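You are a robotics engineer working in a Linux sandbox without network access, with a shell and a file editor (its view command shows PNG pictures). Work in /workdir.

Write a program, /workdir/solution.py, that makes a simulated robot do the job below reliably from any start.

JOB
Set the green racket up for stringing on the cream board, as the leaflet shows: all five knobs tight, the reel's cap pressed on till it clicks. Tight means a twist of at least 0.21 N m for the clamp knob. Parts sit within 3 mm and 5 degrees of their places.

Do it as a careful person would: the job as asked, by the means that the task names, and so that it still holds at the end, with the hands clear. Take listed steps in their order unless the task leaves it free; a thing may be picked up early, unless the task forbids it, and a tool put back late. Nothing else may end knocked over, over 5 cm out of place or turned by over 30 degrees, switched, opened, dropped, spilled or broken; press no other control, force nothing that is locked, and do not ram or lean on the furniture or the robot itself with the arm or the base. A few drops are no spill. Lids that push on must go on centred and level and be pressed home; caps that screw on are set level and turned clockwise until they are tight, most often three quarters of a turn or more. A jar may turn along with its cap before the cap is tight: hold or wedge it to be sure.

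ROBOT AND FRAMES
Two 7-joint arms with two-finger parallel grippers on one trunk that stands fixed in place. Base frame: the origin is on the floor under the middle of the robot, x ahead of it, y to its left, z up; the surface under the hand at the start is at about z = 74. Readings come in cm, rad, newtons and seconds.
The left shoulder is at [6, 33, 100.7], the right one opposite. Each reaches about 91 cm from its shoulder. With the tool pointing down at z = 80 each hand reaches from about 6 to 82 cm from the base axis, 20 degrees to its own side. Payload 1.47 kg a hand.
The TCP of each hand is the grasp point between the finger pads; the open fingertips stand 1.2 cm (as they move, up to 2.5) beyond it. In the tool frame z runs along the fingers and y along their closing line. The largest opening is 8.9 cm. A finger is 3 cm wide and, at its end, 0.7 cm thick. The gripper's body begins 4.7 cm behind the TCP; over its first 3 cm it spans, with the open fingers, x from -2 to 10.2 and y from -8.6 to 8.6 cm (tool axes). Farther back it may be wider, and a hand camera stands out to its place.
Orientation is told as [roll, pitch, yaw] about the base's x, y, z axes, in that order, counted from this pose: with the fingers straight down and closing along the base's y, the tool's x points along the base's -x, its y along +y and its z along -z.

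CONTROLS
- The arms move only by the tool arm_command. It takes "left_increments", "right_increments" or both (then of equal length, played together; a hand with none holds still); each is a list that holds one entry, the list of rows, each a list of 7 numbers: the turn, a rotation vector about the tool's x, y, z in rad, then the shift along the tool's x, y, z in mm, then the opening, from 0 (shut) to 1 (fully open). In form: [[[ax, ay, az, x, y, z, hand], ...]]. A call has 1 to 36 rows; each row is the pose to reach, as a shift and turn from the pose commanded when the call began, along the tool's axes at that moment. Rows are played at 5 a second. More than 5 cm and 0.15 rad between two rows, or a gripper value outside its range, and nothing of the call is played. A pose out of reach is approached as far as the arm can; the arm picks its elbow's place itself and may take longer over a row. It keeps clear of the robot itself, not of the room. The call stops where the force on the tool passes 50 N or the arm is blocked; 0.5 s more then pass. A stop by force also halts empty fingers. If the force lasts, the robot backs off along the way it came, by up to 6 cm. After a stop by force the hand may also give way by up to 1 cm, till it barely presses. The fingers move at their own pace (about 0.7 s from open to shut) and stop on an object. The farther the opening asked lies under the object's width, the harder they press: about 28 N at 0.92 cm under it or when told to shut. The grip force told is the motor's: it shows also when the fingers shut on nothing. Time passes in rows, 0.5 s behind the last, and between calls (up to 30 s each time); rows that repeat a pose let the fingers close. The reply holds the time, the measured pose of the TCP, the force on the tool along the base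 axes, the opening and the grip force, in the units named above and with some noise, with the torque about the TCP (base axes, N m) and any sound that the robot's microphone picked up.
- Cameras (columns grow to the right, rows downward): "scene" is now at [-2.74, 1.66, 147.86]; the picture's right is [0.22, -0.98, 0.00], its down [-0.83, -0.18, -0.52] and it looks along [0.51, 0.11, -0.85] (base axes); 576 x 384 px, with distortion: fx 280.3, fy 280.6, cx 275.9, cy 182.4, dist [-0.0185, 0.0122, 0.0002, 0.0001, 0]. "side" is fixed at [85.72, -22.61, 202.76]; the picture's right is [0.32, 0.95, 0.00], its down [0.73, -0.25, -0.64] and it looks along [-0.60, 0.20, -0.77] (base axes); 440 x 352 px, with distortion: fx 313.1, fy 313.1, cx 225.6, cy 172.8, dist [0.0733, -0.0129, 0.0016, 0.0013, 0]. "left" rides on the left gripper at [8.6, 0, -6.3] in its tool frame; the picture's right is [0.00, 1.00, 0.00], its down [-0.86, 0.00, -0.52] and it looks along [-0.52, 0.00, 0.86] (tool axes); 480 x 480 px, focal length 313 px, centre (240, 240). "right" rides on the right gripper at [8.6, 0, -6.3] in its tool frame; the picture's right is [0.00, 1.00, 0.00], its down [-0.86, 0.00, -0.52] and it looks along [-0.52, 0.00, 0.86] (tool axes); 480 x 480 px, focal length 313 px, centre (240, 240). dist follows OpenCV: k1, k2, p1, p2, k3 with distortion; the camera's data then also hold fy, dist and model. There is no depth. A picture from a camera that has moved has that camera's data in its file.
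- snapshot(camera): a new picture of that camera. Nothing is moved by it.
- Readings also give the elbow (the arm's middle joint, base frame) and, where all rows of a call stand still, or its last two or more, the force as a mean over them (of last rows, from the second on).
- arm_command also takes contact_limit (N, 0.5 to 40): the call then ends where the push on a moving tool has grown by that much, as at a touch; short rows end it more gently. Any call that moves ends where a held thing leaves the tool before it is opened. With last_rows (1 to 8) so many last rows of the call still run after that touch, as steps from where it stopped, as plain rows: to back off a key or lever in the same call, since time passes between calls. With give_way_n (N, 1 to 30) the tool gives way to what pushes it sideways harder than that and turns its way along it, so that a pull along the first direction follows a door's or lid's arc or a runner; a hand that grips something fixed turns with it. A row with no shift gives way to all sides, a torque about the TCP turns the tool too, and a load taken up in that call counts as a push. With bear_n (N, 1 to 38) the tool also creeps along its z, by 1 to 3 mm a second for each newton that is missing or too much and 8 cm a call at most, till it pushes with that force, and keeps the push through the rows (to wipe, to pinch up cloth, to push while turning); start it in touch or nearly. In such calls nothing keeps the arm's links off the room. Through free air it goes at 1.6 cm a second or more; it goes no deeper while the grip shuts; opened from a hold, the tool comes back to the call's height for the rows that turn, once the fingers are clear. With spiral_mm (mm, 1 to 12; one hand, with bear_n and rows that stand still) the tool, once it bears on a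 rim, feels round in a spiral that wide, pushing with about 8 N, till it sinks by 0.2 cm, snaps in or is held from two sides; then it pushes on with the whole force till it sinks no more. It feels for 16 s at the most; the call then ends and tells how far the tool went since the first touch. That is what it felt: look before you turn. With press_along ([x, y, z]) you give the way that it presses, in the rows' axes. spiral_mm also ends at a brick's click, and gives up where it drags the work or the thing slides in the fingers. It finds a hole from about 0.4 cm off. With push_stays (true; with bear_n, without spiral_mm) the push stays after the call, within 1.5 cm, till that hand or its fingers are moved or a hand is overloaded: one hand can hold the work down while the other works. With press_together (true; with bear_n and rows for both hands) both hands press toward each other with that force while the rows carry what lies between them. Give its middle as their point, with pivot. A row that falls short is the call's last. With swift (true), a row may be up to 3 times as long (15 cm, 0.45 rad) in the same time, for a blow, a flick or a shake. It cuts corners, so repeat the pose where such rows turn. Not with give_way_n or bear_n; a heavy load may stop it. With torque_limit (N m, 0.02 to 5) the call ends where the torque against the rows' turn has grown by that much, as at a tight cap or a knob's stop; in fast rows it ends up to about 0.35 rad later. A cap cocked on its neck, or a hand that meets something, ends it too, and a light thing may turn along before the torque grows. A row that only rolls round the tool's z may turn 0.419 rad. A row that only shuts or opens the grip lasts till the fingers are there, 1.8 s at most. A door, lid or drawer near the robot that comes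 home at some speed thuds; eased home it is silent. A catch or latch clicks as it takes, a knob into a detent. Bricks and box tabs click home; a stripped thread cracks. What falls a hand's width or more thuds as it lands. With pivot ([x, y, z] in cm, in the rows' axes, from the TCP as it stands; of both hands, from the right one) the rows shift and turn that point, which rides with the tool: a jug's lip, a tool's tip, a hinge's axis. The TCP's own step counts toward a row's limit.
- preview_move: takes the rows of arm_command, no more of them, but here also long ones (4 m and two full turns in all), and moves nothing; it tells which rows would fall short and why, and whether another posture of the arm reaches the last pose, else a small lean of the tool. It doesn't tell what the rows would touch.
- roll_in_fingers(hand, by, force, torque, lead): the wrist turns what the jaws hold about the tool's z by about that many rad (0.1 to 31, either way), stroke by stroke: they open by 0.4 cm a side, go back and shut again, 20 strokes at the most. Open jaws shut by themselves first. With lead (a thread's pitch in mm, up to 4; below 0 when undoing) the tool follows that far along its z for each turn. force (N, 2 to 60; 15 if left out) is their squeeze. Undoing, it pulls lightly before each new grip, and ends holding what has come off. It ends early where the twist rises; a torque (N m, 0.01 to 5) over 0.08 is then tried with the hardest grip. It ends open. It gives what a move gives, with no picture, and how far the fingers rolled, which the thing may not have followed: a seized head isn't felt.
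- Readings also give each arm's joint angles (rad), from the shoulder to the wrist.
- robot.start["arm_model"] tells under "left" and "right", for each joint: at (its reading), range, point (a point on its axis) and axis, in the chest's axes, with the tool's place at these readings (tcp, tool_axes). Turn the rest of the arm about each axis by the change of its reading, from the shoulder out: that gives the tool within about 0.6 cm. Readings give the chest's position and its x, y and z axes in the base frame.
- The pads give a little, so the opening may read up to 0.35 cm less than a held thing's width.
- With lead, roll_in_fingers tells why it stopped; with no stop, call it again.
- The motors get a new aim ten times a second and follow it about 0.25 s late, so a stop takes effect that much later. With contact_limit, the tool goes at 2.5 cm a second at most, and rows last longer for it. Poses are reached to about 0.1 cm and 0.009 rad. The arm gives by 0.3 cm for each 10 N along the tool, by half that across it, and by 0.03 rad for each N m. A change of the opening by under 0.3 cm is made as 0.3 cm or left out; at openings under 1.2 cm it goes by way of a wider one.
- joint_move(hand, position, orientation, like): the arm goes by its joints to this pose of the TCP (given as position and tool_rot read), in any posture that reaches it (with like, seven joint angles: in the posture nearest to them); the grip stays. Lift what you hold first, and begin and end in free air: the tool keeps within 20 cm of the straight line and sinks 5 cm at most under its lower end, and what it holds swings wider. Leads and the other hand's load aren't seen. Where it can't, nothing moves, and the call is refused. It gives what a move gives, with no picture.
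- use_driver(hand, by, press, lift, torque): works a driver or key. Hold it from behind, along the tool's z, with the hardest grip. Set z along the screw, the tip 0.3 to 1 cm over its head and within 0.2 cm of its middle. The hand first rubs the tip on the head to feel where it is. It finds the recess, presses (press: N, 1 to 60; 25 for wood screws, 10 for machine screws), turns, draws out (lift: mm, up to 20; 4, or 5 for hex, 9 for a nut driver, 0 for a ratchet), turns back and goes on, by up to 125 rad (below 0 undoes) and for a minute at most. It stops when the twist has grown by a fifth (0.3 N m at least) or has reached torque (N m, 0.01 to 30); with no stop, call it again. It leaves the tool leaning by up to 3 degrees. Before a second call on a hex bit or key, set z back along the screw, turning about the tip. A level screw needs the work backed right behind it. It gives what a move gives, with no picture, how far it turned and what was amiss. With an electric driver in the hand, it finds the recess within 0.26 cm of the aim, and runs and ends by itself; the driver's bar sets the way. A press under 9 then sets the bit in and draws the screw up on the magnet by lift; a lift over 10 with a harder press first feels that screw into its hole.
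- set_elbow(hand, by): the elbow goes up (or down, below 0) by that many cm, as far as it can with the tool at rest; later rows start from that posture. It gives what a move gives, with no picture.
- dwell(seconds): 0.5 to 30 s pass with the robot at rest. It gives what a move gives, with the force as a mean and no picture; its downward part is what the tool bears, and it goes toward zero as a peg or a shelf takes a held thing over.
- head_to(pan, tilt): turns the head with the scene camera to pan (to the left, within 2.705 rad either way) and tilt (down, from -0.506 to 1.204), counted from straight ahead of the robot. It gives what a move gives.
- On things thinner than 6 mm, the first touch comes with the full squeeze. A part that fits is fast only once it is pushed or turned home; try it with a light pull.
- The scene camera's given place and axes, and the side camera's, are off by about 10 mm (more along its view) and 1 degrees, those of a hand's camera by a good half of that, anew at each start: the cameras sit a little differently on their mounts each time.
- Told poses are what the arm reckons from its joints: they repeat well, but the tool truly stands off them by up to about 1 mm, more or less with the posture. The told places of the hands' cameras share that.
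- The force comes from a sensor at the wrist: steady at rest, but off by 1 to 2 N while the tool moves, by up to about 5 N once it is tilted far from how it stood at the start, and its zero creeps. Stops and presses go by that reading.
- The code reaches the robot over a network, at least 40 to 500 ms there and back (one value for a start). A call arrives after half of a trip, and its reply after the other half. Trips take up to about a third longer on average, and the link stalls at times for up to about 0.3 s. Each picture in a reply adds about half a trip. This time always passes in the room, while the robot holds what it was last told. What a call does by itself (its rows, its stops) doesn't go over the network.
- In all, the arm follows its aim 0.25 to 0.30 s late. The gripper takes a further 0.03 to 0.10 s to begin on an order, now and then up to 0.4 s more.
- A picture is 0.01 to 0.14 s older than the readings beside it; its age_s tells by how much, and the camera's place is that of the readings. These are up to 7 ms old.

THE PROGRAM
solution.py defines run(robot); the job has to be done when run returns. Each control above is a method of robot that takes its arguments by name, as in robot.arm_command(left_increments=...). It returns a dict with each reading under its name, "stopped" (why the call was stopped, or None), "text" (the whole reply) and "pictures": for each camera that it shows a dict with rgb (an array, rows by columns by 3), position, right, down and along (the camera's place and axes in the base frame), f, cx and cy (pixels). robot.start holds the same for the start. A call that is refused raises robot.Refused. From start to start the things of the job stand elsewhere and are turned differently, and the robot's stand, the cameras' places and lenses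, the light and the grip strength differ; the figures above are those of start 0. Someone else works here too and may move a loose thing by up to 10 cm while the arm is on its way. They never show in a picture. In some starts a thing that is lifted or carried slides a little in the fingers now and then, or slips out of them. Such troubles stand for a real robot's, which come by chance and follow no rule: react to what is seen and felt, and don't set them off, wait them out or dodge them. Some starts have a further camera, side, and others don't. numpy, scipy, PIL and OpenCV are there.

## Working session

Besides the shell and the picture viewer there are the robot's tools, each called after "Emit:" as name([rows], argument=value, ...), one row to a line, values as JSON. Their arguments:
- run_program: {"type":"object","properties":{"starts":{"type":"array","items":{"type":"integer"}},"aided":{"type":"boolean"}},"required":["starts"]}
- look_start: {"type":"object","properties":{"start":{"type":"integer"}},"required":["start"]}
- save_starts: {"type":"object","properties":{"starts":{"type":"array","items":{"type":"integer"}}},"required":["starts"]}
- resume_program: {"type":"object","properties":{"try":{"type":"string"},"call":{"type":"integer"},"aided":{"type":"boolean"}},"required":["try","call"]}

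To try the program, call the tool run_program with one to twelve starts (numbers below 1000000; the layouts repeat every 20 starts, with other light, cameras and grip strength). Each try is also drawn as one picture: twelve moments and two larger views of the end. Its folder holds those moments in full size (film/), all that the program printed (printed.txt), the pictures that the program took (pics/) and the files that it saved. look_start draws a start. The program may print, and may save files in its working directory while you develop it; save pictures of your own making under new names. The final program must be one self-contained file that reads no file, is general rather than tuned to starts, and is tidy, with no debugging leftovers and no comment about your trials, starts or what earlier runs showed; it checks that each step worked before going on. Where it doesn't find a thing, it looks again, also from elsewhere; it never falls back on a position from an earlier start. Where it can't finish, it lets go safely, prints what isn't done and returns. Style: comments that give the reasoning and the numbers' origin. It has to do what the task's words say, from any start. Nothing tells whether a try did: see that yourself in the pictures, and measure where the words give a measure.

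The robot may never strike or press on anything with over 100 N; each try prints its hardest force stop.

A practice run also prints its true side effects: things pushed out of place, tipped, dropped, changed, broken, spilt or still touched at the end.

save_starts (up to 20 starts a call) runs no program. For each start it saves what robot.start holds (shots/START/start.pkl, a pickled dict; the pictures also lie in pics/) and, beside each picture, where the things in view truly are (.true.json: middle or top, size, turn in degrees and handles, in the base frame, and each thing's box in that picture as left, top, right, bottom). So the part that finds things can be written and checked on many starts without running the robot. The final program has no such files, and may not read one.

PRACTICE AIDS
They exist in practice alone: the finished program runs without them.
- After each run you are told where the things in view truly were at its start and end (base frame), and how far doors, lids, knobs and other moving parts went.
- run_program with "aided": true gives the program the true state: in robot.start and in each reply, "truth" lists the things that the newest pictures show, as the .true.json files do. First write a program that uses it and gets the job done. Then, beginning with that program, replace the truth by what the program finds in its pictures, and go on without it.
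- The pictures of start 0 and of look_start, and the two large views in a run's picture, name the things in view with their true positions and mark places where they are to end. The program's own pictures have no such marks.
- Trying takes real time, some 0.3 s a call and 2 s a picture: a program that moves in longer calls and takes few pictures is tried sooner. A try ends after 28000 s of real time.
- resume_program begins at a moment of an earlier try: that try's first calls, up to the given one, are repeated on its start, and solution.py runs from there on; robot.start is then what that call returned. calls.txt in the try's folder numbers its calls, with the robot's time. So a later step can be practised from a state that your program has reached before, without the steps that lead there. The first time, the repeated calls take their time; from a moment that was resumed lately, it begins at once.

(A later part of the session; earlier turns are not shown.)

```bash
cd /workdir && ls && cat mock.py | head -120 && cat build.py chk.sh
```

```text
benches
build.py
cal0.pkl
cal1.pkl
chk.sh
crop.py
dev_collect.py
dev_drop.py
dev_drop2.py
dev_ins.py
dev_log.py
dev_nip.py
dev_phys.py
dev_x.py
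dev_y.py
dl.py
e1.py
e10.py
e11.py
e2.py
e3.py
e4.py
e5.py
e6.py
e7.py
e8.py
e9.py
ed.py
ex0.py
ex1.py
ex2.py
g1.py
g2.py
g3.py
g4.py
g5.py
g6.py
g7.py
geo.py
kin.py
lib.py
lib_before.py
lib_old.py
mock.py
mont.py
o1.txt
o2.txt
pics
q1.py
q10.py
q11.py
q12.py
q13.py
q14.py
q15.py
q16.py
q17.py
q18.py
q19.py
q2.py
q3.py
q4.py
q5.py
q6.py
q7.py
q8.py
q9.py
r1.py
r2.py
r3.py
r4.py
r5.py
runs
shots
solution.py
src
src_before
start0
t1.py
tr.py
tr.txt
truth.pkl
v
# kinematic mock: runs the whole job's planning on a saved bench
import lib,sys,pickle,time,types
from lib import *
np.set_printoptions(precision=1,suppress=True,linewidth=170)
class Refused(Exception): pass
def caller():
    f=sys._getframe(1)
    while not f.f_code.co_qualname.startswith(('Hands','Job','Crew')): f=f.f_back
    return f.f_code.co_name
class Robot:
    Refused=Refused
    def __init__(s,n):
        s.start=pickle.load(open(f'shots/{n}/start.pkl','rb')); s.r={k:v for k,v in s.start.items() if k not in('pictures',)}; s.r['stopped']=None; s.t=0; s.turned=0
    def put(s,arm,T,q=None,strict=False):
        if q is None:
            q=arm.posture(T,-0.5)
            if q is None: s.notes.append(f'unreachable row {T[:3,3]} {caller()}'); q=arm.joints
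        h=arm.side; s.r=dict(s.r); s.r[h+'_position']=T[:3,3]; s.r[h+'_tool_rot']=Rotation.from_matrix((T@POINTING_DOWN)[:3,:3]).as_euler('xyz'); s.r[h+'_joint angles']=q
    def arm_command(s,left_increments=None,right_increments=None,pivot=(0,0,0),**k):
        arm=s.job.arms[left_increments is None]; rows=(left_increments or right_increments)[0]; T0=arm.pose; j=s.job
        assert 1<=len(rows)<=36,len(rows)
        Ts=[T0]+[T0@shift(*pivot)@shift(*np.array(r[3:6])/10)@turn(*r[:3])@shift(*-np.array(pivot)) for r in rows]
        for a,b in zip(Ts,Ts[1:]):
            d,an=gap(a,b); roll=np.allclose(rotation_vector(inverse(a)@b)[:2],0,atol=1e-6) and d<1e-6
            assert d<=5 and an<=(0.419 if roll else 0.15),(d,an)
        s.t+=len(rows)*.2+1; stopped=None; T=Ts[-1]; who=caller()
        if 'contact_limit' in k:
            s.t+=gap(T0,T)[0]/2.5
            back={'slide_on':.6,'set_down':.6,'press_home':.6}.get(who)
            if back: T=raised(T,back); stopped='touch'
            if who=='start_thread': T=raised(T,.6); stopped='touch'; s.turned=0; s.thr=True
            if who=='lift' and getattr(s,'thr',0): T=T0; stopped='touch'; s.thr=False
        if 'torque_limit' in k:
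            s.turned+=abs(np.linalg.norm(rows[-1][:3]))
            if s.turned>34: stopped='torque'; s.tw=0
        for Ti in Ts[3:-1:3]: s.put(arm,Ti)
        s.put(arm,T); o=rows[-1][6]*8.9
        s.r[arm.side+'_grip_width']=o if o>0 or not j.plan else j.plan.width
        s.r['stopped']=stopped; s.r['heard']='snap' if k.get('bear_n',0)>15 else None
        return s.r
    def joint_move(s,hand,position,orientation,like):
        arm=s.job.arms[hand=='right']; T=shift(*position); T[:3,:3]=Rotation.from_euler('xyz',orientation).as_matrix()
        s.t+=1+abs(np.array(like)-arm.joints).max()*1.2; s.put(arm,T@POINTING_DOWN,np.array(like)); s.r['stopped']=None; return s.r
    def dwell(s,seconds): s.t+=seconds+.3; return s.r
lib.print=lambda *a:None
Arm.picture=lambda a:None
lib.refine=lambda sh,p,*a,**k:Part(sh,p); lib.polish=lambda p,v:p; lib.is_believable=lambda *a:False
Hands.check_load=lambda *a:None
def mis(self,seat):
    v=self.look_around(self.nearest_first(self.bench.board[:3,3])[0],apply(self.bench.board@seat,(0,5,0)),32,CLOSE_VIEWS); assert len(v)>1; return 0
Job.racket_misfit=mis
Crew.survey=lambda *a:[]
Crew.picture=lambda *a:None
Hands.spot_studs=lambda *a:True
Crew.follow_board=lambda *a:None
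def tw(arm,axis,n): r=arm.link.robot; r.tw+=.08; return r.tw
Hands.twist=staticmethod(tw)
SH={s.name:s for s in SHAPES}
def setup(n,path=None):
    r=Robot(n%20); r.notes=[]; j=r.job=Job(r); D=pickle.load(open(path or f'benches/{n}.pkl','rb')); b=j.bench
    b.board,b.rest,b.racket=D['board'],D['rest'],Part(RACKET,D['racket']); b.loose=[Part(SH[a],p) for a,p,m in D['loose']]
    b.trays,b.cloths,b.bare=[np.unpackbits(m)[:b.trays.size].reshape(b.trays.shape)>0 for m in D['maps']]
    for a,(B,M) in zip(j.arms,D['arms']): a.board,a.mount=B,M
    j.get_bearings=lambda:None
    return r,j
_take,_screw,_det=Hands.take,Hands.screw_down,Crew.detour
def note(s,p,tag=''):
    T=p.part.pose@p.grip; U=p.goal@p.grip; direct=any(np.hypot(*(p.goal-s.bench.board@seat)[:2,3])<.3 for _,seat in s.to_do)
    s.link.robot.notes.append(f"{tag or p.part.shape.name[:2]}{'' if direct else '>'}{p.arm.side[0].upper()}{p.cost:.1f}"+(f'/{p.sweep:.1f}' if tag else '' if tilt(p.goal)<.01 else f't{tilt(p.goal):.1f}'))
Hands.take=lambda s,p:(note(s,p),_take(s,p))[1]
Hands.screw_down=lambda s,p,f:(note(s,p,'S'),_screw(s,p,f))[1]
def det(s,*a):
    r=_det(s,*a)
    if r: s.link.robot.notes.append('~')
    return r
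Crew.detour=det
if __name__=='__main__':
  for n in map(int,sys.argv[1:]):
    r,j=setup(n); t0=time.process_time()
    try: j.work(); j.plan=None
    except Trouble as t: r.notes.append(f'STOP {t}')
    j.clear_hands()
    print(n,f'{r.t:.0f}s cpu{time.process_time()-t0:.0f}',' '.join(dict.fromkeys(x for x in r.notes if len(x)>14)),'|',' '.join(x for x in r.notes if len(x)<=14),flush=True)
import glob,sys
# build.py [dev files...]: concatenates src/ (and development add-ons) into solution.py
s=''.join(open(f).read() for f in sorted(glob.glob('src/*.py')))
open('lib.py','w').write(s)
for f in sys.argv[1:]: s+='\n\n'+open(f).read()
open('solution.py','w').write(s); compile(s,'solution.py','exec')
mkdir -p /tmp/x_start5 && cd /tmp/x_start5 && cp /workdir/solution.py . && python3 -c "
import runpy,pickle
g=runpy.run_path('solution.py')
class R: start=pickle.load(open('/workdir/shots/5/start.pkl','rb')); Refused=ValueError
j=g['Job'](R()); print('ok',len(j.to_do),[s.name[:2] for s,_ in j.to_do])"
```

```bash
cd /workdir && cat dev_log.py && wc -l src/* && ls runs | tail -20
```

```text
import os, pickle, sys, time, builtins, traceback
np.set_printoptions(precision=2,suppress=True,linewidth=200)
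NIP=False
LOG=open('log.txt','w'); G={'job':None,'views':[]}
def log(*a):
    j=G['job']; builtins.print(f"{j.link.readings['clock']:.0f}/{time.process_time():.0f}" if j else '',*a,file=LOG,flush=True)
_print=builtins.print
def print(*a):
    log('PRINT',*a)
    if not str(a[0]).startswith('Done'): _print(*a)
def wrapm(cls,name,after=None,before=None):
    f=getattr(cls,name)
    def g(*a,**k):
        if before: before(*a,**k)
        r=f(*a,**k)
        if after: after(r,*a,**k)
        return r
    setattr(cls,name,g)
def P(p): return f"{p.shape.name}{p.centre.round(1)}t{np.degrees(tilt(p.pose)):.0f}m{p.merit:.2f}"
def hb(arm):
    j=G['job']
    return apply(inverse(arm.board),j.load_pose(arm)[:3,3]) if j.load else apply(inverse(arm.board),arm.pose[:3,3]) if arm.board is not None else ''
def st(arm): return f"{hb(arm)} F{arm.reading('ft_force')} T{arm.reading('torque')} w{arm.width}/{arm.reading('grip_force')} {(arm.link.readings['stopped'] or '')[:110]} {arm.link.readings.get('heard') or ''}"
wrapm(Crew,'__init__',lambda r,s,*a:G.update(job=s))
def pic(v,arm):
    n=len(G['views']); G['views'].append(1); pickle.dump(dict(jpg=cv2.imencode('.png',v.rgb)[1],tool=v.tool,mount=arm.mount,opening=v.opening,side=arm.side,board=arm.board,load=G['job'].load and (G['job'].load.shape.name,G['job'].load.pose)),open(f'v{n:03d}.pkl','wb')); v.n=n
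wrapm(Arm,'picture',pic)
wrapm(Crew,'calibrate',lambda r,s,a:log('calibrated',a.side,len(r),a.board[:3,3],round(heading(a.board[:3,0]),4)))
wrapm(Crew,'survey',lambda r,s,m,*a:log('survey',m,[v.n for v in r],' '.join(map(P,s.bench.loose))))
wrapm(Crew,'follow_board',lambda r,s,a:log('follow',a.board[:3,3],round(heading(a.board[:3,0]),4)))
wrapm(Hands,'lift',lambda r,s,a,h:r or log('   lift',r,st(a)))
wrapm(Job,'mount',before=lambda s,sh,seat,f:log('==',sh.name,seat[:2,3],f))
wrapm(Hands,'screw_down',before=lambda s,p,f:chosen(p,'screw'))
def chosen(plan,tag=''):
    T=plan.part.pose@plan.grip; U=plan.goal@plan.grip
    log('plan',tag,plan.arm.side,P(plan.part),f"cost{plan.cost:.1f} tilt{tilt(T@POINTING_DOWN):.2f}/{tilt(U@POINTING_DOWN):.2f} open{plan.opening:.1f} sweep{plan.sweep:.1f} tip",apply(plan.grip,(0,0,tip_reach(plan.width))),'goal',plan.goal[:3,3])
wrapm(Hands,'take',lambda r,s,p:log(' taken',st(p.arm)),lambda s,p:chosen(p))
_refine=refine
def refine(shape,pose,views,*a,**k):
    r=_refine(shape,pose,views,*a,**k); who=sys._getframe(1).f_code.co_name
    if who=='<genexpr>' and isinstance(shape,Group): log('   landmarks',f'sup{r.support:.2f}',r.pose[:3,3],round(heading(r.pose[:3,0]),4))
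    if who in('confirm','spot_studs','fit_on'):
        T=views[0].tool; d=(T[:3,:3].T if who!='spot_studs' else np.eye(3))@(r.centre-apply(pose,shape.middle))
        log('  ',who,'v',views[0].n,f'sup{r.support:.2f} d(tool)',d,'rot',T[:3,:3].T@rotation_vector(r.pose@inverse(pose)))
    return r
_cl=Hands.check_load
def cl(self,arm):
    b=self.load.pose; v=_cl(self,arm); D=self.load.pose@inverse(b)
    log('   load v',v.n,'sup%.2f'%support_at(self.load.shape,v.tool@self.load.pose,[v]),*(() if b is self.load.pose else ('SLID',apply(self.load.pose,self.load.shape.middle)-apply(b,self.load.shape.middle),rotation_vector(D))))
    return v
Hands.check_load=cl
def dump(r,s):
    pickle.dump(dict(board=s.bench.board,rest=s.bench.rest,racket=s.bench.racket.pose,loose=[(p.shape.name,p.pose,p.merit) for p in s.bench.loose],maps=[np.packbits(m) for m in (s.bench.trays,s.bench.cloths,s.bench.bare)],arms=[(a.board,a.mount) for a in s.arms]),open('bench.pkl','wb'))
wrapm(Job,'get_bearings',dump)
_sf=Arm.set_fingers
def sf(arm,o):
    j=G['job']
    if o==0 and j.plan and j.plan.part.shape is RACKET: arm.rest(); log('   empty',st(arm))
    _sf(arm,o)
Arm.set_fingers=sf
def weigh(r,s,p):
    if p.part.shape is RACKET: p.arm.rest(); log('   weighed',st(p.arm),'grip y',apply(inverse(s.load.pose),(0,0,0)))
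wrapm(Hands,'take',weigh)
def feel(r,arm,goal,*a,**k):
    if r or G['job'].load: log('   feel',r,'short',round(arm.pose[2,3]-goal[2,3],2),st(arm)[:95])
wrapm(Arm,'feel',feel)
wrapm(Arm,'bear',lambda r,arm,f,*a,**k:log('   bear',f,k,st(arm),[l for l in r['text'].split('\n') if 'spiral' in l or 'felt' in l]))
def spun(r,arm,angle,step,*a,**k):
    if abs(angle)>.04 and (r or angle<0): log(f'   spin {angle:.2f} {step}',st(arm))
wrapm(Arm,'spin',spun)
_tw=Hands.twist
def tw(arm,axis,n):
    r=_tw(arm,axis,n); G.setdefault('tw',[]).append(round(float(r),2))
    if NIP and n!=3:
        q=arm.link.robot.snapshot(camera='scene'); T=sorted([t for t in q.get('truth',[]) if 'clamp knob' in t['name']],key=lambda t:np.linalg.norm(np.array(t['centre'][:2])-axis[:2]))
        if T and np.linalg.norm(np.array(T[0]['centre'][:2])-axis[:2])<1: log('X nip',round(np.degrees(heading(arm.pose[:3,1])),1),round(float(r),2),arm.width,T[0]['yaw'],T[0]['centre'][2])
    return r
Hands.twist=staticmethod(tw)
wrapm(Hands,'nip_up',lambda r,s,arm,ax,e:log('  nip',r,G['tw']),lambda *a:G.update(tw=[]))
wrapm(Job,'racket_misfit',lambda r,s,seat:log('misfit',r.round(2).tolist()))
_fr=find_racket
def find_racket(*a):
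    r=_fr(*a); log('racket',r and (r.pose[:3,3],rotation_vector(r.pose),round(r.support,2),round(r.merit,2))); return r
_call=Link.call
def call(self,control,**k):
    try: r=_call(self,control,**k)
    except Trouble as t: log('REFUSED',t); raise
    if r.get('heard'): log('HEARD',r['heard'],control)
    if r.get('stopped') and not any(x in k for x in('contact_limit','torque_limit')): log('STOP',control,r['stopped'][:200])
    return r
Link.call=call
_run=run
def run(robot):
    try: _run(robot)
    except Exception: log(traceback.format_exc()); _print(traceback.format_exc()[-600:])
    log('end'); _print('clock',G['job'].link.readings['clock'])
   106 src/10_base.py
   134 src/15_view.py
   240 src/20_arm.py
   119 src/30_board.py
   162 src/40_shapes.py
   284 src/45_seeing.py
   184 src/50_bench.py
   230 src/60_plan.py
   177 src/70_crew.py
   291 src/80_handling.py
   366 src/90_job.py
  2293 total
021_start204
021_start207
021_start208
021_start211
021_start216
022_start204
022_start207
022_start208
022_start211
022_start213
022_start214
023_start403
023_start404
023_start407
023_start411
023_start413
023_start414
024_start414
025_start414
026_start414
```

```bash
cd /workdir && export OMP_NUM_THREADS=1 && sed -i 's/assert len(v)>1; return 0/assert len(v)>1; return np.zeros((5,3))/' mock.py && python3 build.py && (python3 mock.py 4 1 5 7 > o1.txt 2>&1 & python3 mock.py 11 14 15 17 > o2.txt 2>&1; wait); cat o1.txt o2.txt
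```

```text
4 1624s cpu77  | poL0.7 poL0.7 poL1.1 poL1.2 saL0.5 re>L0.0 raL0.0 baL0.2 paL0.0 paL0.0 paL0.0 paL0.0 knL0.0 SL0.0/5.5 knL0.0 SL0.0/5.5 knL0.0 SL0.5/5.5 knL0.0 SL0.5/5.5 knL0.0 SL0.5/5.5 reL0.2 riL0.0 caL0.9
1 1641s cpu65  | poL2.2 poR1.2 poR0.7 poR0.7 saL3.9 kn>L0.0 ri>L0.0 raL1.8 ~ baL1.7 paL1.0 paR1.0 paR0.0 paR1.9 knL0.0 SL0.5/5.5 knR0.5 SR0.5/1.3 knR0.0 SR0.0/5.5 knR0.0 SR0.0/5.5 knL1.9 SL0.5/5.5 reL0.2 riL0.0 caL2.2
5 1599s cpu81  | poR0.7 poR0.7 poR0.7 poR1.7 saL0.9 re>L0.0 ca>L0.0 raR0.0 baL0.2 paL0.0 paL0.3 paR0.0 paR1.5 knR0.0 SR0.0/5.5 knR0.0 SR0.0/5.5 knR0.0 SR0.0/5.5 kn>R2.2 knR0.0 SR0.0/5.5 kn>L3.8 knL0.0 SL0.0/5.5 reL0.2 riL0.9 caL0.9
7 1478s cpu101  | poL0.7 poL0.7 poL1.2 poL0.7 saL0.5 raL0.0 baL0.2 paL0.0 paL0.0 paL1.0 paL0.0 knL0.0 SL0.5/5.5 knL0.0 SL0.0/5.5 knR0.0 SR0.2/5.5 knR0.0 SR0.0/5.5 knL0.0 ~ SL0.5/5.5 reL0.2 riL0.2 caL1.1
11 1865s cpu117  | poL2.2 poR1.4 poR0.7 poR1.9 saL0.5 re>L0.0 ri>L0.0 raR1.2 baL1.7 paL0.2 paR1.0 paR0.0 paR0.0 knL0.2 SL0.2/2.4 knR0.5 SR0.5/1.8 knR0.0 SR0.0/5.5 knR0.0 SR0.0/5.5 kn>R2.6 ~ knL0.7 SL0.5/5.5 reL0.2 riL0.0 caL1.3
14 1544s cpu63  | poR1.9 poR0.9 poR0.7 poR1.9 saL4.1 raR1.2 baL1.9 paL0.0 paR0.3 paR0.0 paR0.0 knL0.8 SL0.5/5.5 knR0.3 SR0.5/2.9 knL1.7 SL0.0/5.5 knR0.0 SR0.0/5.5 knL1.9 SL0.5/5.5 reL0.7 riL1.0 caL0.9
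15 1564s cpu79  | poL0.7 poR0.7 poR0.7 po>R5.5t1.6 poL3.4 ~ saL0.5 ca>L4.0t0.3 raL0.0 ~ baL0.2 paL0.0 paL0.5 paR0.0 paL1.5 knL0.0 SL0.5/5.5 knR0.0 SR0.0/5.5 knR0.0 SR0.0/5.5 knR0.0 SR0.0/5.5 kn>L1.0 knL0.0 SL0.0/5.5 reL0.2 riL0.0 caL0.9
17 1507s cpu76  | poL0.7 poR0.7 poR0.7 poR0.7 saL0.5 re>L0.0 ca>L0.0 raL0.0 baL0.2 paL0.0 paL0.0 paR1.0 ~ paR0.0 knL0.0 SL0.0/5.5 knR0.0 SR0.0/5.5 knR0.0 SR0.0/5.5 knR0.0 SR0.0/5.5 knR0.5 ~ SL0.5/5.5 ~ reL0.2 riL0.5 caL1.3
```

```bash
cd /workdir && cat src/10* src/15* src/20*
```

```text
"""Sets the racket up for stringing on the board, in the order of the leaflet.

Lengths are in cm and angles in rad. A pose is a 4 x 4 matrix into the base frame. All seeing is
done with the two hand cameras: each is first calibrated on the outline printed on the board, and
the parts are then found by fitting their shapes to the edges in several pictures. Grips are chosen
on a height map of the table. A step that goes wrong raises Trouble; the hand is then freed, the
part is looked for again, and the step is repeated.
"""
import collections
import contextlib
import copy
import functools
import itertools

import cv2
import numpy as np
from scipy.optimize import least_squares
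from scipy.spatial.transform import Rotation

UP = np.array([0.0, 0.0, 1.0])


class Trouble(Exception):
    """A step did not work as planned; the caller may look again and repeat it."""


# ---------------------------------------------------------------------------------- poses

def shift(x=0.0, y=0.0, z=0.0):
    pose = np.eye(4)
    pose[:3, 3] = x, y, z
    return pose


def turn(x=0.0, y=0.0, z=0.0):
    """The pose that turns by this rotation vector."""
    pose = np.eye(4)
    pose[:3, :3] = cv2.Rodrigues(np.array([x, y, z], float))[0]
    return pose


def inverse(pose):
    return np.linalg.inv(pose)


def apply(pose, points):
    """Points given in the frame of this pose, in the frame that the pose is given in."""
    return np.asarray(points, float) @ pose[:3, :3].T + pose[:3, 3]


def rotation_vector(pose):
    return Rotation.from_matrix(pose[:3, :3]).as_rotvec()


def placed(pose, point):
    """The same orientation at another place."""
    result = pose.copy()
    result[:3, 3] = point
    return result


def raised(pose, height):
    return shift(z=height) @ pose


def gap(first, second):
    """The distance and the angle between two poses."""
    between = inverse(first) @ second
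    return np.linalg.norm(between[:3, 3]), np.linalg.norm(rotation_vector(between))


def blend(first, second, share):
    between = inverse(first) @ second
    return first @ shift(*(between[:3, 3] * share)) @ turn(*(rotation_vector(between) * share))


def levelled(pose, point):
    """The pose with the same yaw, but level and at another place."""
    return placed(turn(z=heading(pose[:3, 0])), point)


def tilt(pose):
    """The angle between the pose's z and the vertical."""
    return np.arccos(np.clip(pose[2, 2], -1, 1))


def heading(vector):
    return np.arctan2(vector[1], vector[0])


def wrap(angle):
    return (angle + np.pi) % (2 * np.pi) - np.pi


def unit(vectors):
    return vectors / np.maximum(np.linalg.norm(vectors, axis=-1, keepdims=True), 1e-9)


def grid(*axes):
    """All combinations of the values along these axes, one in each row."""
    return np.stack(np.meshgrid(*axes, indexing="ij"), -1).reshape(-1, len(axes))


def span(low, high, step):
    """Even values from low to high, both included, at most `step` apart."""
    return np.linspace(low, high, int(np.ceil(abs(high - low) / step - 1e-6)) + 1)


# --------------------------------------------------------------------------- the cameras

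# From the data sheet: the camera sits beside the fingers and leans 0.5437 towards them.
CAMERA_MOUNT = shift(8.6, 0, -6.3) @ turn(y=-0.5437) @ turn(z=np.pi / 2)
FAINT_EDGE = 0.025      # a change of brightness for each pixel that just stands out of the grain


def sample(image, pixels):
    """The image's values at these (column, row) positions, which may have any shape."""
    shape = pixels.shape[:-1]
    flat = pixels.reshape(-1, 2).astype(np.float32)
    count, width = len(flat), 1024          # remap takes no more than 32767 in a row or column
    flat = np.vstack([flat, np.zeros((width - count % width, 2), np.float32)]).reshape(-1, width, 2)
    values = cv2.remap(image, flat, None, cv2.INTER_LINEAR)
    return values.reshape(-1, *image.shape[2:])[:count].reshape(shape + image.shape[2:])


def grown(mask, pixels):
    disc = cv2.getStructuringElement(cv2.MORPH_ELLIPSE, (2 * pixels + 1,) * 2)
    return cv2.dilate(mask.astype(np.uint8), disc) > 0


def shrunk(mask, pixels):
    return ~grown(~mask, pixels)


class View:
    """A picture of a hand camera, and where it was taken from."""

    def __init__(self, arm, picture):
        self.rgb, self.focal = picture["rgb"], picture["f"]
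        self.centre = np.array([picture["cx"], picture["cy"]]) - 0.5    # to pixel indices
        # The picture's axes are told more finely than the tool's angles. The place is taken from
        # the TCP's reading, so that what is seen lies in the frame in which the arm is steered.
        told = np.eye(4)
        axes = np.transpose([picture["right"], picture["down"], picture["along"]])
        told[:3, :3] = Rotation.from_matrix(axes).as_matrix()
        self.tool = placed(told @ inverse(CAMERA_MOUNT), arm.pose[:3, 3])
        self.camera = self.tool @ arm.mount
        self.opening = min(arm.width, FULL_OPENING)
        self.fields = {}        # the edge fields made so far

    @property
    def eye(self):
        return self.camera[:3, 3]

    def project(self, points):
        local = (points - self.eye) @ self.camera[:3, :3]
        return local[..., :2] / np.maximum(local[..., 2:], 1e-3) * self.focal + self.centre

    def scale(self, point):
        """Pixels for each cm at this point."""
        return self.focal / max((point - self.eye) @ self.camera[:3, 2], 3.0)

    def sees(self, points):
        return sample(self.free, self.project(np.asarray(points, float))) > 0.9

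    def across(self, points, tangents):
        """The pixels of points on an edge, and the edge's normals in the picture."""
        pixels = self.project(points)
        along = unit(self.project(points + 1e-3 * tangents) - pixels)
        return pixels, along[:, ::-1] * (1, -1)

    def silhouette(self, points):
        """The pixels that a convex body with these points covers."""
        mask = np.zeros(self.rgb.shape[:2], np.uint8)
        pixels = self.project(points[(points - self.eye) @ self.camera[:3, 2] > 0.5])
        if len(pixels):
            cv2.fillConvexPoly(mask, cv2.convexHull(np.clip(pixels, -4e3, 4e3).astype(np.int32)), 1)
        return mask > 0

    def hide(self, points):
        """Leaves out of account what lies behind this convex body."""
        self.free[grown(self.silhouette(points), 3)] = 0

    def free(self):
        """1 where the picture shows the room, 0 at its border and on the camera's own fingers."""
        mask = np.any([self.silhouette(apply(self.tool, grid(*zip(low, high))))
                       for low, high, _ in hand_blocks(self.opening)[:8]], axis=0)
        mask[[0, -1]] = mask[:, [0, -1]] = True
        return (~grown(mask, 5)).astype(np.float32)

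    def balanced(self):
        """The colours as shares of those of the table and the board, which fill most of any
        picture. This takes out the exposure and the colour cast. Where pale things are
        overexposed their hue is lost: such pixels are left out, and then count as white."""
        colours = cv2.GaussianBlur(self.rgb, (0, 0), 0.7).astype(np.float32)
        glaring = (colours.max(2) > 248) & (colours.min(2) > 170)
        some = colours[::4, ::4][self.free[::4, ::4] > 0]
        pale = some[some.min(1) >= np.percentile(some.min(1), 65)]
        if (pale.max(1) > 248).mean() > 0.3:
            some = some[some.max(1) <= 248]
            pale = some[some.min(1) >= np.percentile(some.min(1), 80)] if len(some) else pale
        colours /= np.maximum(np.median(pale, axis=0), 1)
        colours[glaring] = colours[glaring].mean(1, keepdims=True)
        return colours

    def hsv(self):
        """Hue in degrees; saturation; and brightness, which is 1 for the table."""
        return cv2.cvtColor(self.balanced, cv2.COLOR_RGB2HSV)

    def print_lines(self):
        """How much darker than its surroundings a pixel is, within pale areas only."""
        grey = np.log(self.rgb.astype(np.float32).mean(2) + 8)
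        ridges = cv2.GaussianBlur(grey, (0, 0), 3) - cv2.GaussianBlur(grey, (0, 0), 0.7)
        smooth = cv2.medianBlur(self.hsv, 5)
        return ridges * self.free * ~grown((smooth[..., 1] > 0.25) | (smooth[..., 2] < 0.35), 4)

    def smooth(self):
        return cv2.GaussianBlur(self.rgb.astype(np.float32), (0, 0), 0.6)

    def directions(self):
        """Along each edge, the cosine and sine of twice its normal's angle; elsewhere zero."""
        logs = np.log(self.smooth + 12)
        right, down = (cv2.Sobel(logs, -1, *order) / 8 for order in ((1, 0), (0, 1)))
        doubled = np.dstack([(right ** 2 - down ** 2).mean(2), (2 * right * down).mean(2)])
        strength = np.sqrt(np.linalg.norm(doubled, axis=2)) + 1e-6
        crest = (strength / cv2.dilate(strength, np.ones((3, 3)))) ** 6
        return doubled * (crest * self.free / (strength ** 2 + FAINT_EDGE ** 2))[..., None]

    def edge_field(self, blur):
        """The directions spread over `blur` pixels, scaled so that a lone edge reads about 1."""
        blur = 1.4 ** round(np.log(max(blur, 1)) / np.log(1.4))
        if blur not in self.fields:
            self.fields[blur] = cv2.GaussianBlur(self.directions, (0, 0), blur) * np.float32(1.8 * blur)
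        return self.fields[blur]


# ------------------------------------------------------------------------------- the arms

FULL_OPENING = 8.9
POINTING_DOWN = np.diag([-1.0, 1.0, -1.0, 1.0])     # the tool's pose at roll = pitch = yaw = 0
TOOL_LENGTH, LONGEST_REACH = 24.7, 72.2     # wrist to TCP; shoulder to wrist, 72.5 with the arm stretched
ROW_SHIFT, ROW_TURN, MOST_ROWS = 4.5, 0.14, 36      # a little under the limits of arm_command


def tip_reach(opening):
    """How far the fingertips stand beyond the TCP: they swing on parallel links 5.5 long."""
    return np.sqrt(5.5 ** 2 - (opening / 2 - 0.9) ** 2) - 2.97


def hand_blocks(opening):
    """The hand as boxes (low corner, high corner) in the tool frame, with the spacing at which
    each is sampled. The sizes are from the data sheet and from pictures of the other hand."""
    inner, tip = opening / 2, tip_reach(opening)
    knuckle = min(inner + 5.0, 8.7)
    finger = [((-1.5, inner, tip - 1.0), (1.5, inner + 0.7, tip), 0.25),
              ((-1.5, inner, tip - 4.0), (1.5, inner + 1.35, tip - 1.0), 0.35),
              ((-1.5, inner, -4.7), (1.5, inner + 2.6, tip - 4.0), 0.6),
              ((-1.5, inner + 2.6, -7.5), (1.5, knuckle, tip - 5.2), 0.8)]
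    other = [((a[0], -b[1], a[2]), (b[0], -a[1], b[2]), step) for a, b, step in finger]
    return finger + other + [
        ((-1.5, -1.5, -4.7), (1.5, 1.5, -2.2), 0.4),        # what a stud meets between the fingers
        ((-2.8, -5.3, -7.7), (2.8, 5.3, -4.7), 0.8),        # palm
        ((-3.8, -5.3, -15.0), (3.8, 5.3, -7.7), 1.0),       # motor
        ((-5.9, -2.5, -12.0), (-3.3, 2.5, -8.2), 0.8),      # plug box
        ((7.8, -2.3, -9.7), (11.0, 2.3, -5.6), 0.8),        # camera
        ((-4.8, -4.8, -26.0), (4.8, 4.8, -15.0), 2.0)]      # wrist


def box_surface(low, high, step):
    """Points on the faces of a box."""
    points = grid(*(span(a, b, step) for a, b in zip(low, high)))
    return points[(np.isclose(points, low) | np.isclose(points, high)).any(1)]


@functools.lru_cache(maxsize=None)
def hand_points(opening):
    return np.vstack([box_surface(*block) for block in hand_blocks(opening)])


@functools.lru_cache(maxsize=None)
def hand_corners(opening):
    return np.vstack([grid(*zip(low, high)) for low, high, _ in hand_blocks(opening)])


class Link:
    """The robot with its newest readings."""

    def __init__(self, robot):
        self.robot, self.readings = robot, robot.start
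        self.has_clicked = False        # whether the microphone has picked up a snap

    def call(self, control, **arguments):
        try:
            self.readings = getattr(self.robot, control)(**arguments)
        except self.robot.Refused as refusal:
            raise Trouble(f"{control} was refused: {refusal}") from refusal
        self.has_clicked |= "snap" in str(self.readings.get("heard"))
        return self.readings


class Arm:
    """One arm: its readings, its kinematics, and its moves towards poses in the base frame."""

    def __init__(self, link, side):
        self.link, self.side = link, side
        start = link.robot.start
        model, chest = start["arm_model"][side], np.eye(4)
        chest[:3, :3], chest[:3, 3] = np.transpose(start["chest axes"]), start["chest position"]
        self.pivots = apply(chest, model["point"])
        self.axes = unit(np.array(model["axis"]) @ chest[:3, :3].T)
        self.known_joints, self.limits = np.array(model["at"]), np.array(model["range"])
        self.known_pose = shift(*apply(chest, model["tcp"]))
        self.known_pose[:3, :3] = Rotation.from_matrix(
            chest[:3, :3] @ np.transpose(model["tool_axes"])).as_matrix()
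        self.shoulder = self.pivots[0]
        self.opening = FULL_OPENING     # as last asked for
        self.mount = CAMERA_MOUNT       # the camera in the tool frame
        self.board = None               # the board's pose as this arm reckons it

    def reading(self, name):
        return np.array(self.link.readings[f"{self.side}_{name}"])

    @property
    def pose(self):
        pose = shift(*self.reading("position"))
        pose[:3, :3] = Rotation.from_euler("xyz", self.reading("tool_rot")).as_matrix()
        return pose @ POINTING_DOWN

    @property
    def width(self):
        return float(self.reading("grip_width"))

    @property
    def joints(self):
        return self.reading("joint angles")

    def forward(self, joints):
        """The tool's pose at these joint angles, with a point and the direction of each axis."""
        chain, pivots, axes = np.eye(4), [], []
        for pivot, axis, angle in zip(self.pivots, self.axes, joints - self.known_joints):
            pivots.append(apply(chain, pivot))
            axes.append(chain[:3, :3] @ axis)
            step = turn(*(axis * angle))
            step[:3, 3] = pivot - step[:3, :3] @ pivot
            chain = chain @ step
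        return chain @ self.known_pose, np.array(pivots), np.array(axes)

    def posture(self, pose, spare=0.0):
        """Joint angles for a pose, or None where it is not in reach with `spare` cm to spare.

        The third joint is kept at zero: the elbow then stands above the line from shoulder to
        wrist, clear of the table and of the other arm."""
        wrist = apply(pose, (0, 0, -TOOL_LENGTH)) - self.shoulder
        if not 18.8 + spare < np.linalg.norm(wrist) < LONGEST_REACH - spare:    # 18.8: the elbow's limit
            return None
        # Damped least squares from a bent arm that points at the wrist; a rad counts as 20 cm.
        joints = np.array([self.axes[0, 2] * heading(wrist), 0.2, 0, 1.6, 0, 1.3, 0])
        now, _, axes = self.forward(joints)
        joints[6] = np.arctan2(np.cross(now[:3, 0], pose[:3, 0]) @ axes[6], now[:3, 0] @ pose[:3, 0])
        free = [0, 1, 3, 4, 5, 6]
        for _ in range(20):
            now, pivots, axes = self.forward(joints)
            error = np.r_[pose[:3, 3] - now[:3, 3], 20 * rotation_vector(pose @ inverse(now))]
            if np.linalg.norm(error) < 0.03:
                joints[6] = wrap(joints[6])
                margin = 0.08 + 0.07 * spare
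                inside = (joints > self.limits[:, 0] + margin) & (joints < self.limits[:, 1] - margin)
                # The elbow is straight at 0.4 and the wrist at 0: both are singular there.
                is_bent = joints[3] > 0.55 + margin and joints[5] > 0.2 + margin
                return joints if inside.all() and is_bent else None
            slope = np.c_[np.cross(axes, now[:3, 3] - pivots), 20 * axes][free]
            step = np.linalg.solve(slope @ slope.T + 0.3 * np.eye(6), slope @ error)
            joints[free] += step * min(1.0, 0.5 / np.abs(step).max())
        return None

    def wrist_distance(self, poses):
        """How far the wrist is from the shoulder at a pose of the tool, or at each of several."""
        return np.linalg.norm((poses @ (0, 0, -TOOL_LENGTH, 1))[..., :3] - self.shoulder, axis=-1)

    def command(self, rows, **options):
        return self.link.call("arm_command", **{f"{self.side}_increments": [rows]}, **options)

    def play(self, poses, openings=None, **options):
        """Plays rows that lead through these poses, and returns the reply."""
        back = inverse(self.pose)
        openings = [self.opening] * len(poses) if openings is None else openings
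        rows = [[*map(float, rotation_vector(back @ pose)), *map(float, 10 * (back @ pose)[:3, 3]),
                 float(min(opening / FULL_OPENING, 1.0))] for pose, opening in zip(poses, openings)]
        self.opening = openings[-1]
        return self.command(rows, **options)

    def line(self, goal, step=ROW_SHIFT, **options):
        """Moves straight towards the goal. Tells whether something stopped the move."""
        start = self.pose
        distance, angle = gap(start, goal)
        count = int(max(min(distance / step, MOST_ROWS - 1), angle / ROW_TURN)) + 1
        poses = [blend(start, goal, (i + 1) / count) for i in range(count)]
        return self.play(poses, **options)["stopped"] is not None

    def is_at(self, goal, within, within_angle):
        distance, angle = gap(self.pose, goal)
        return distance < within and angle < within_angle

    def glide(self, goal, step=ROW_SHIFT, **options):
        """A straight move through free air, which has to arrive."""
        if self.is_at(goal, 0.15, 0.01):
            return
        for _ in range(2):
            if self.line(goal, step, **options):
                break
            if not self.is_at(goal, 0.2, 0.015):
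                self.rest()     # a stretched arm may still be on its way when the reply comes
            if self.is_at(goal, 0.5, 0.03):
                return
        raise Trouble(f"the {self.side} arm was held up on its way")

    def settle(self, goal, within=0.04, within_angle=0.01):
        """Friction in the joints leaves the tool up to 1 mm short: small steps take that out."""
        self.glide(goal)
        for _ in range(4):
            error = goal[:3, 3] - self.pose[:3, 3]
            if np.hypot(*error[:2]) < within and self.is_at(goal, 2.2 * within, within_angle):
                return
            self.line(goal)

    def feel(self, goal, step=0.4, force=6.0):
        """A slow straight move that ends at a touch. Tells whether it was ended so."""
        return self.line(goal, step, contact_limit=force)

    def bear(self, force, rows, **options):
        """Presses straight down with this force, and returns the reply."""
        down = -self.pose[2, :3]        # in the tool's axes
        return self.play([self.pose] * rows, bear_n=force, press_along=down.tolist(), **options)

    def spin(self, angle, step, point, **options):
        """Turns the tool about the vertical through a point, anticlockwise from above, by at most
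        `step` in a row. Tells whether something stopped the move."""
        axis, pivot = self.pose[2, :3], apply(inverse(self.pose), point)
        if step > ROW_TURN:     # such rows may only roll round the tool's own axis
            axis = np.array([0.0, 0.0, -1.0])
        else:
            options["pivot"] = pivot.tolist()
        rows = [[*map(float, axis * turned), 0.0, 0.0, 0.0, float(self.opening / FULL_OPENING)]
                for turned in span(0, angle, step)[1:]]
        return self.command(rows, **options)["stopped"] is not None

    def swing(self, goal, joints, splits=3):
        """A move by the joints, which also puts the elbow back in its place. The robot refuses one
        in which the tool strays far from the straight line: that is made in two halves."""
        angles = Rotation.from_matrix((goal @ POINTING_DOWN)[:3, :3]).as_euler("xyz")
        try:
            reply = self.link.call("joint_move", hand=self.side, position=goal[:3, 3].tolist(),
                                   orientation=angles.tolist(), like=joints.tolist())
        except Trouble:
            if not splits:
                raise
            halfway = (self.joints + joints) / 2
            self.swing(self.forward(halfway)[0], halfway, splits - 1)
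            self.swing(goal, joints, splits - 1)
            return
        if reply["stopped"] or not self.is_at(goal, 1.0, 0.05):
            raise Trouble(f"the {self.side} arm was held up on its way")

    def set_fingers(self, opening):
        """The first row lasts till the fingers are there; the second lets the grip firm up."""
        self.play([self.pose] * 2, [opening] * 2)

    def rest(self):
        """Stands still for a moment, after which force and torque read true."""
        self.link.call("dwell", seconds=0.5)

    def picture(self):
        self.rest()
        return View(self, self.link.robot.snapshot(camera=self.side)["pictures"][self.side])
```

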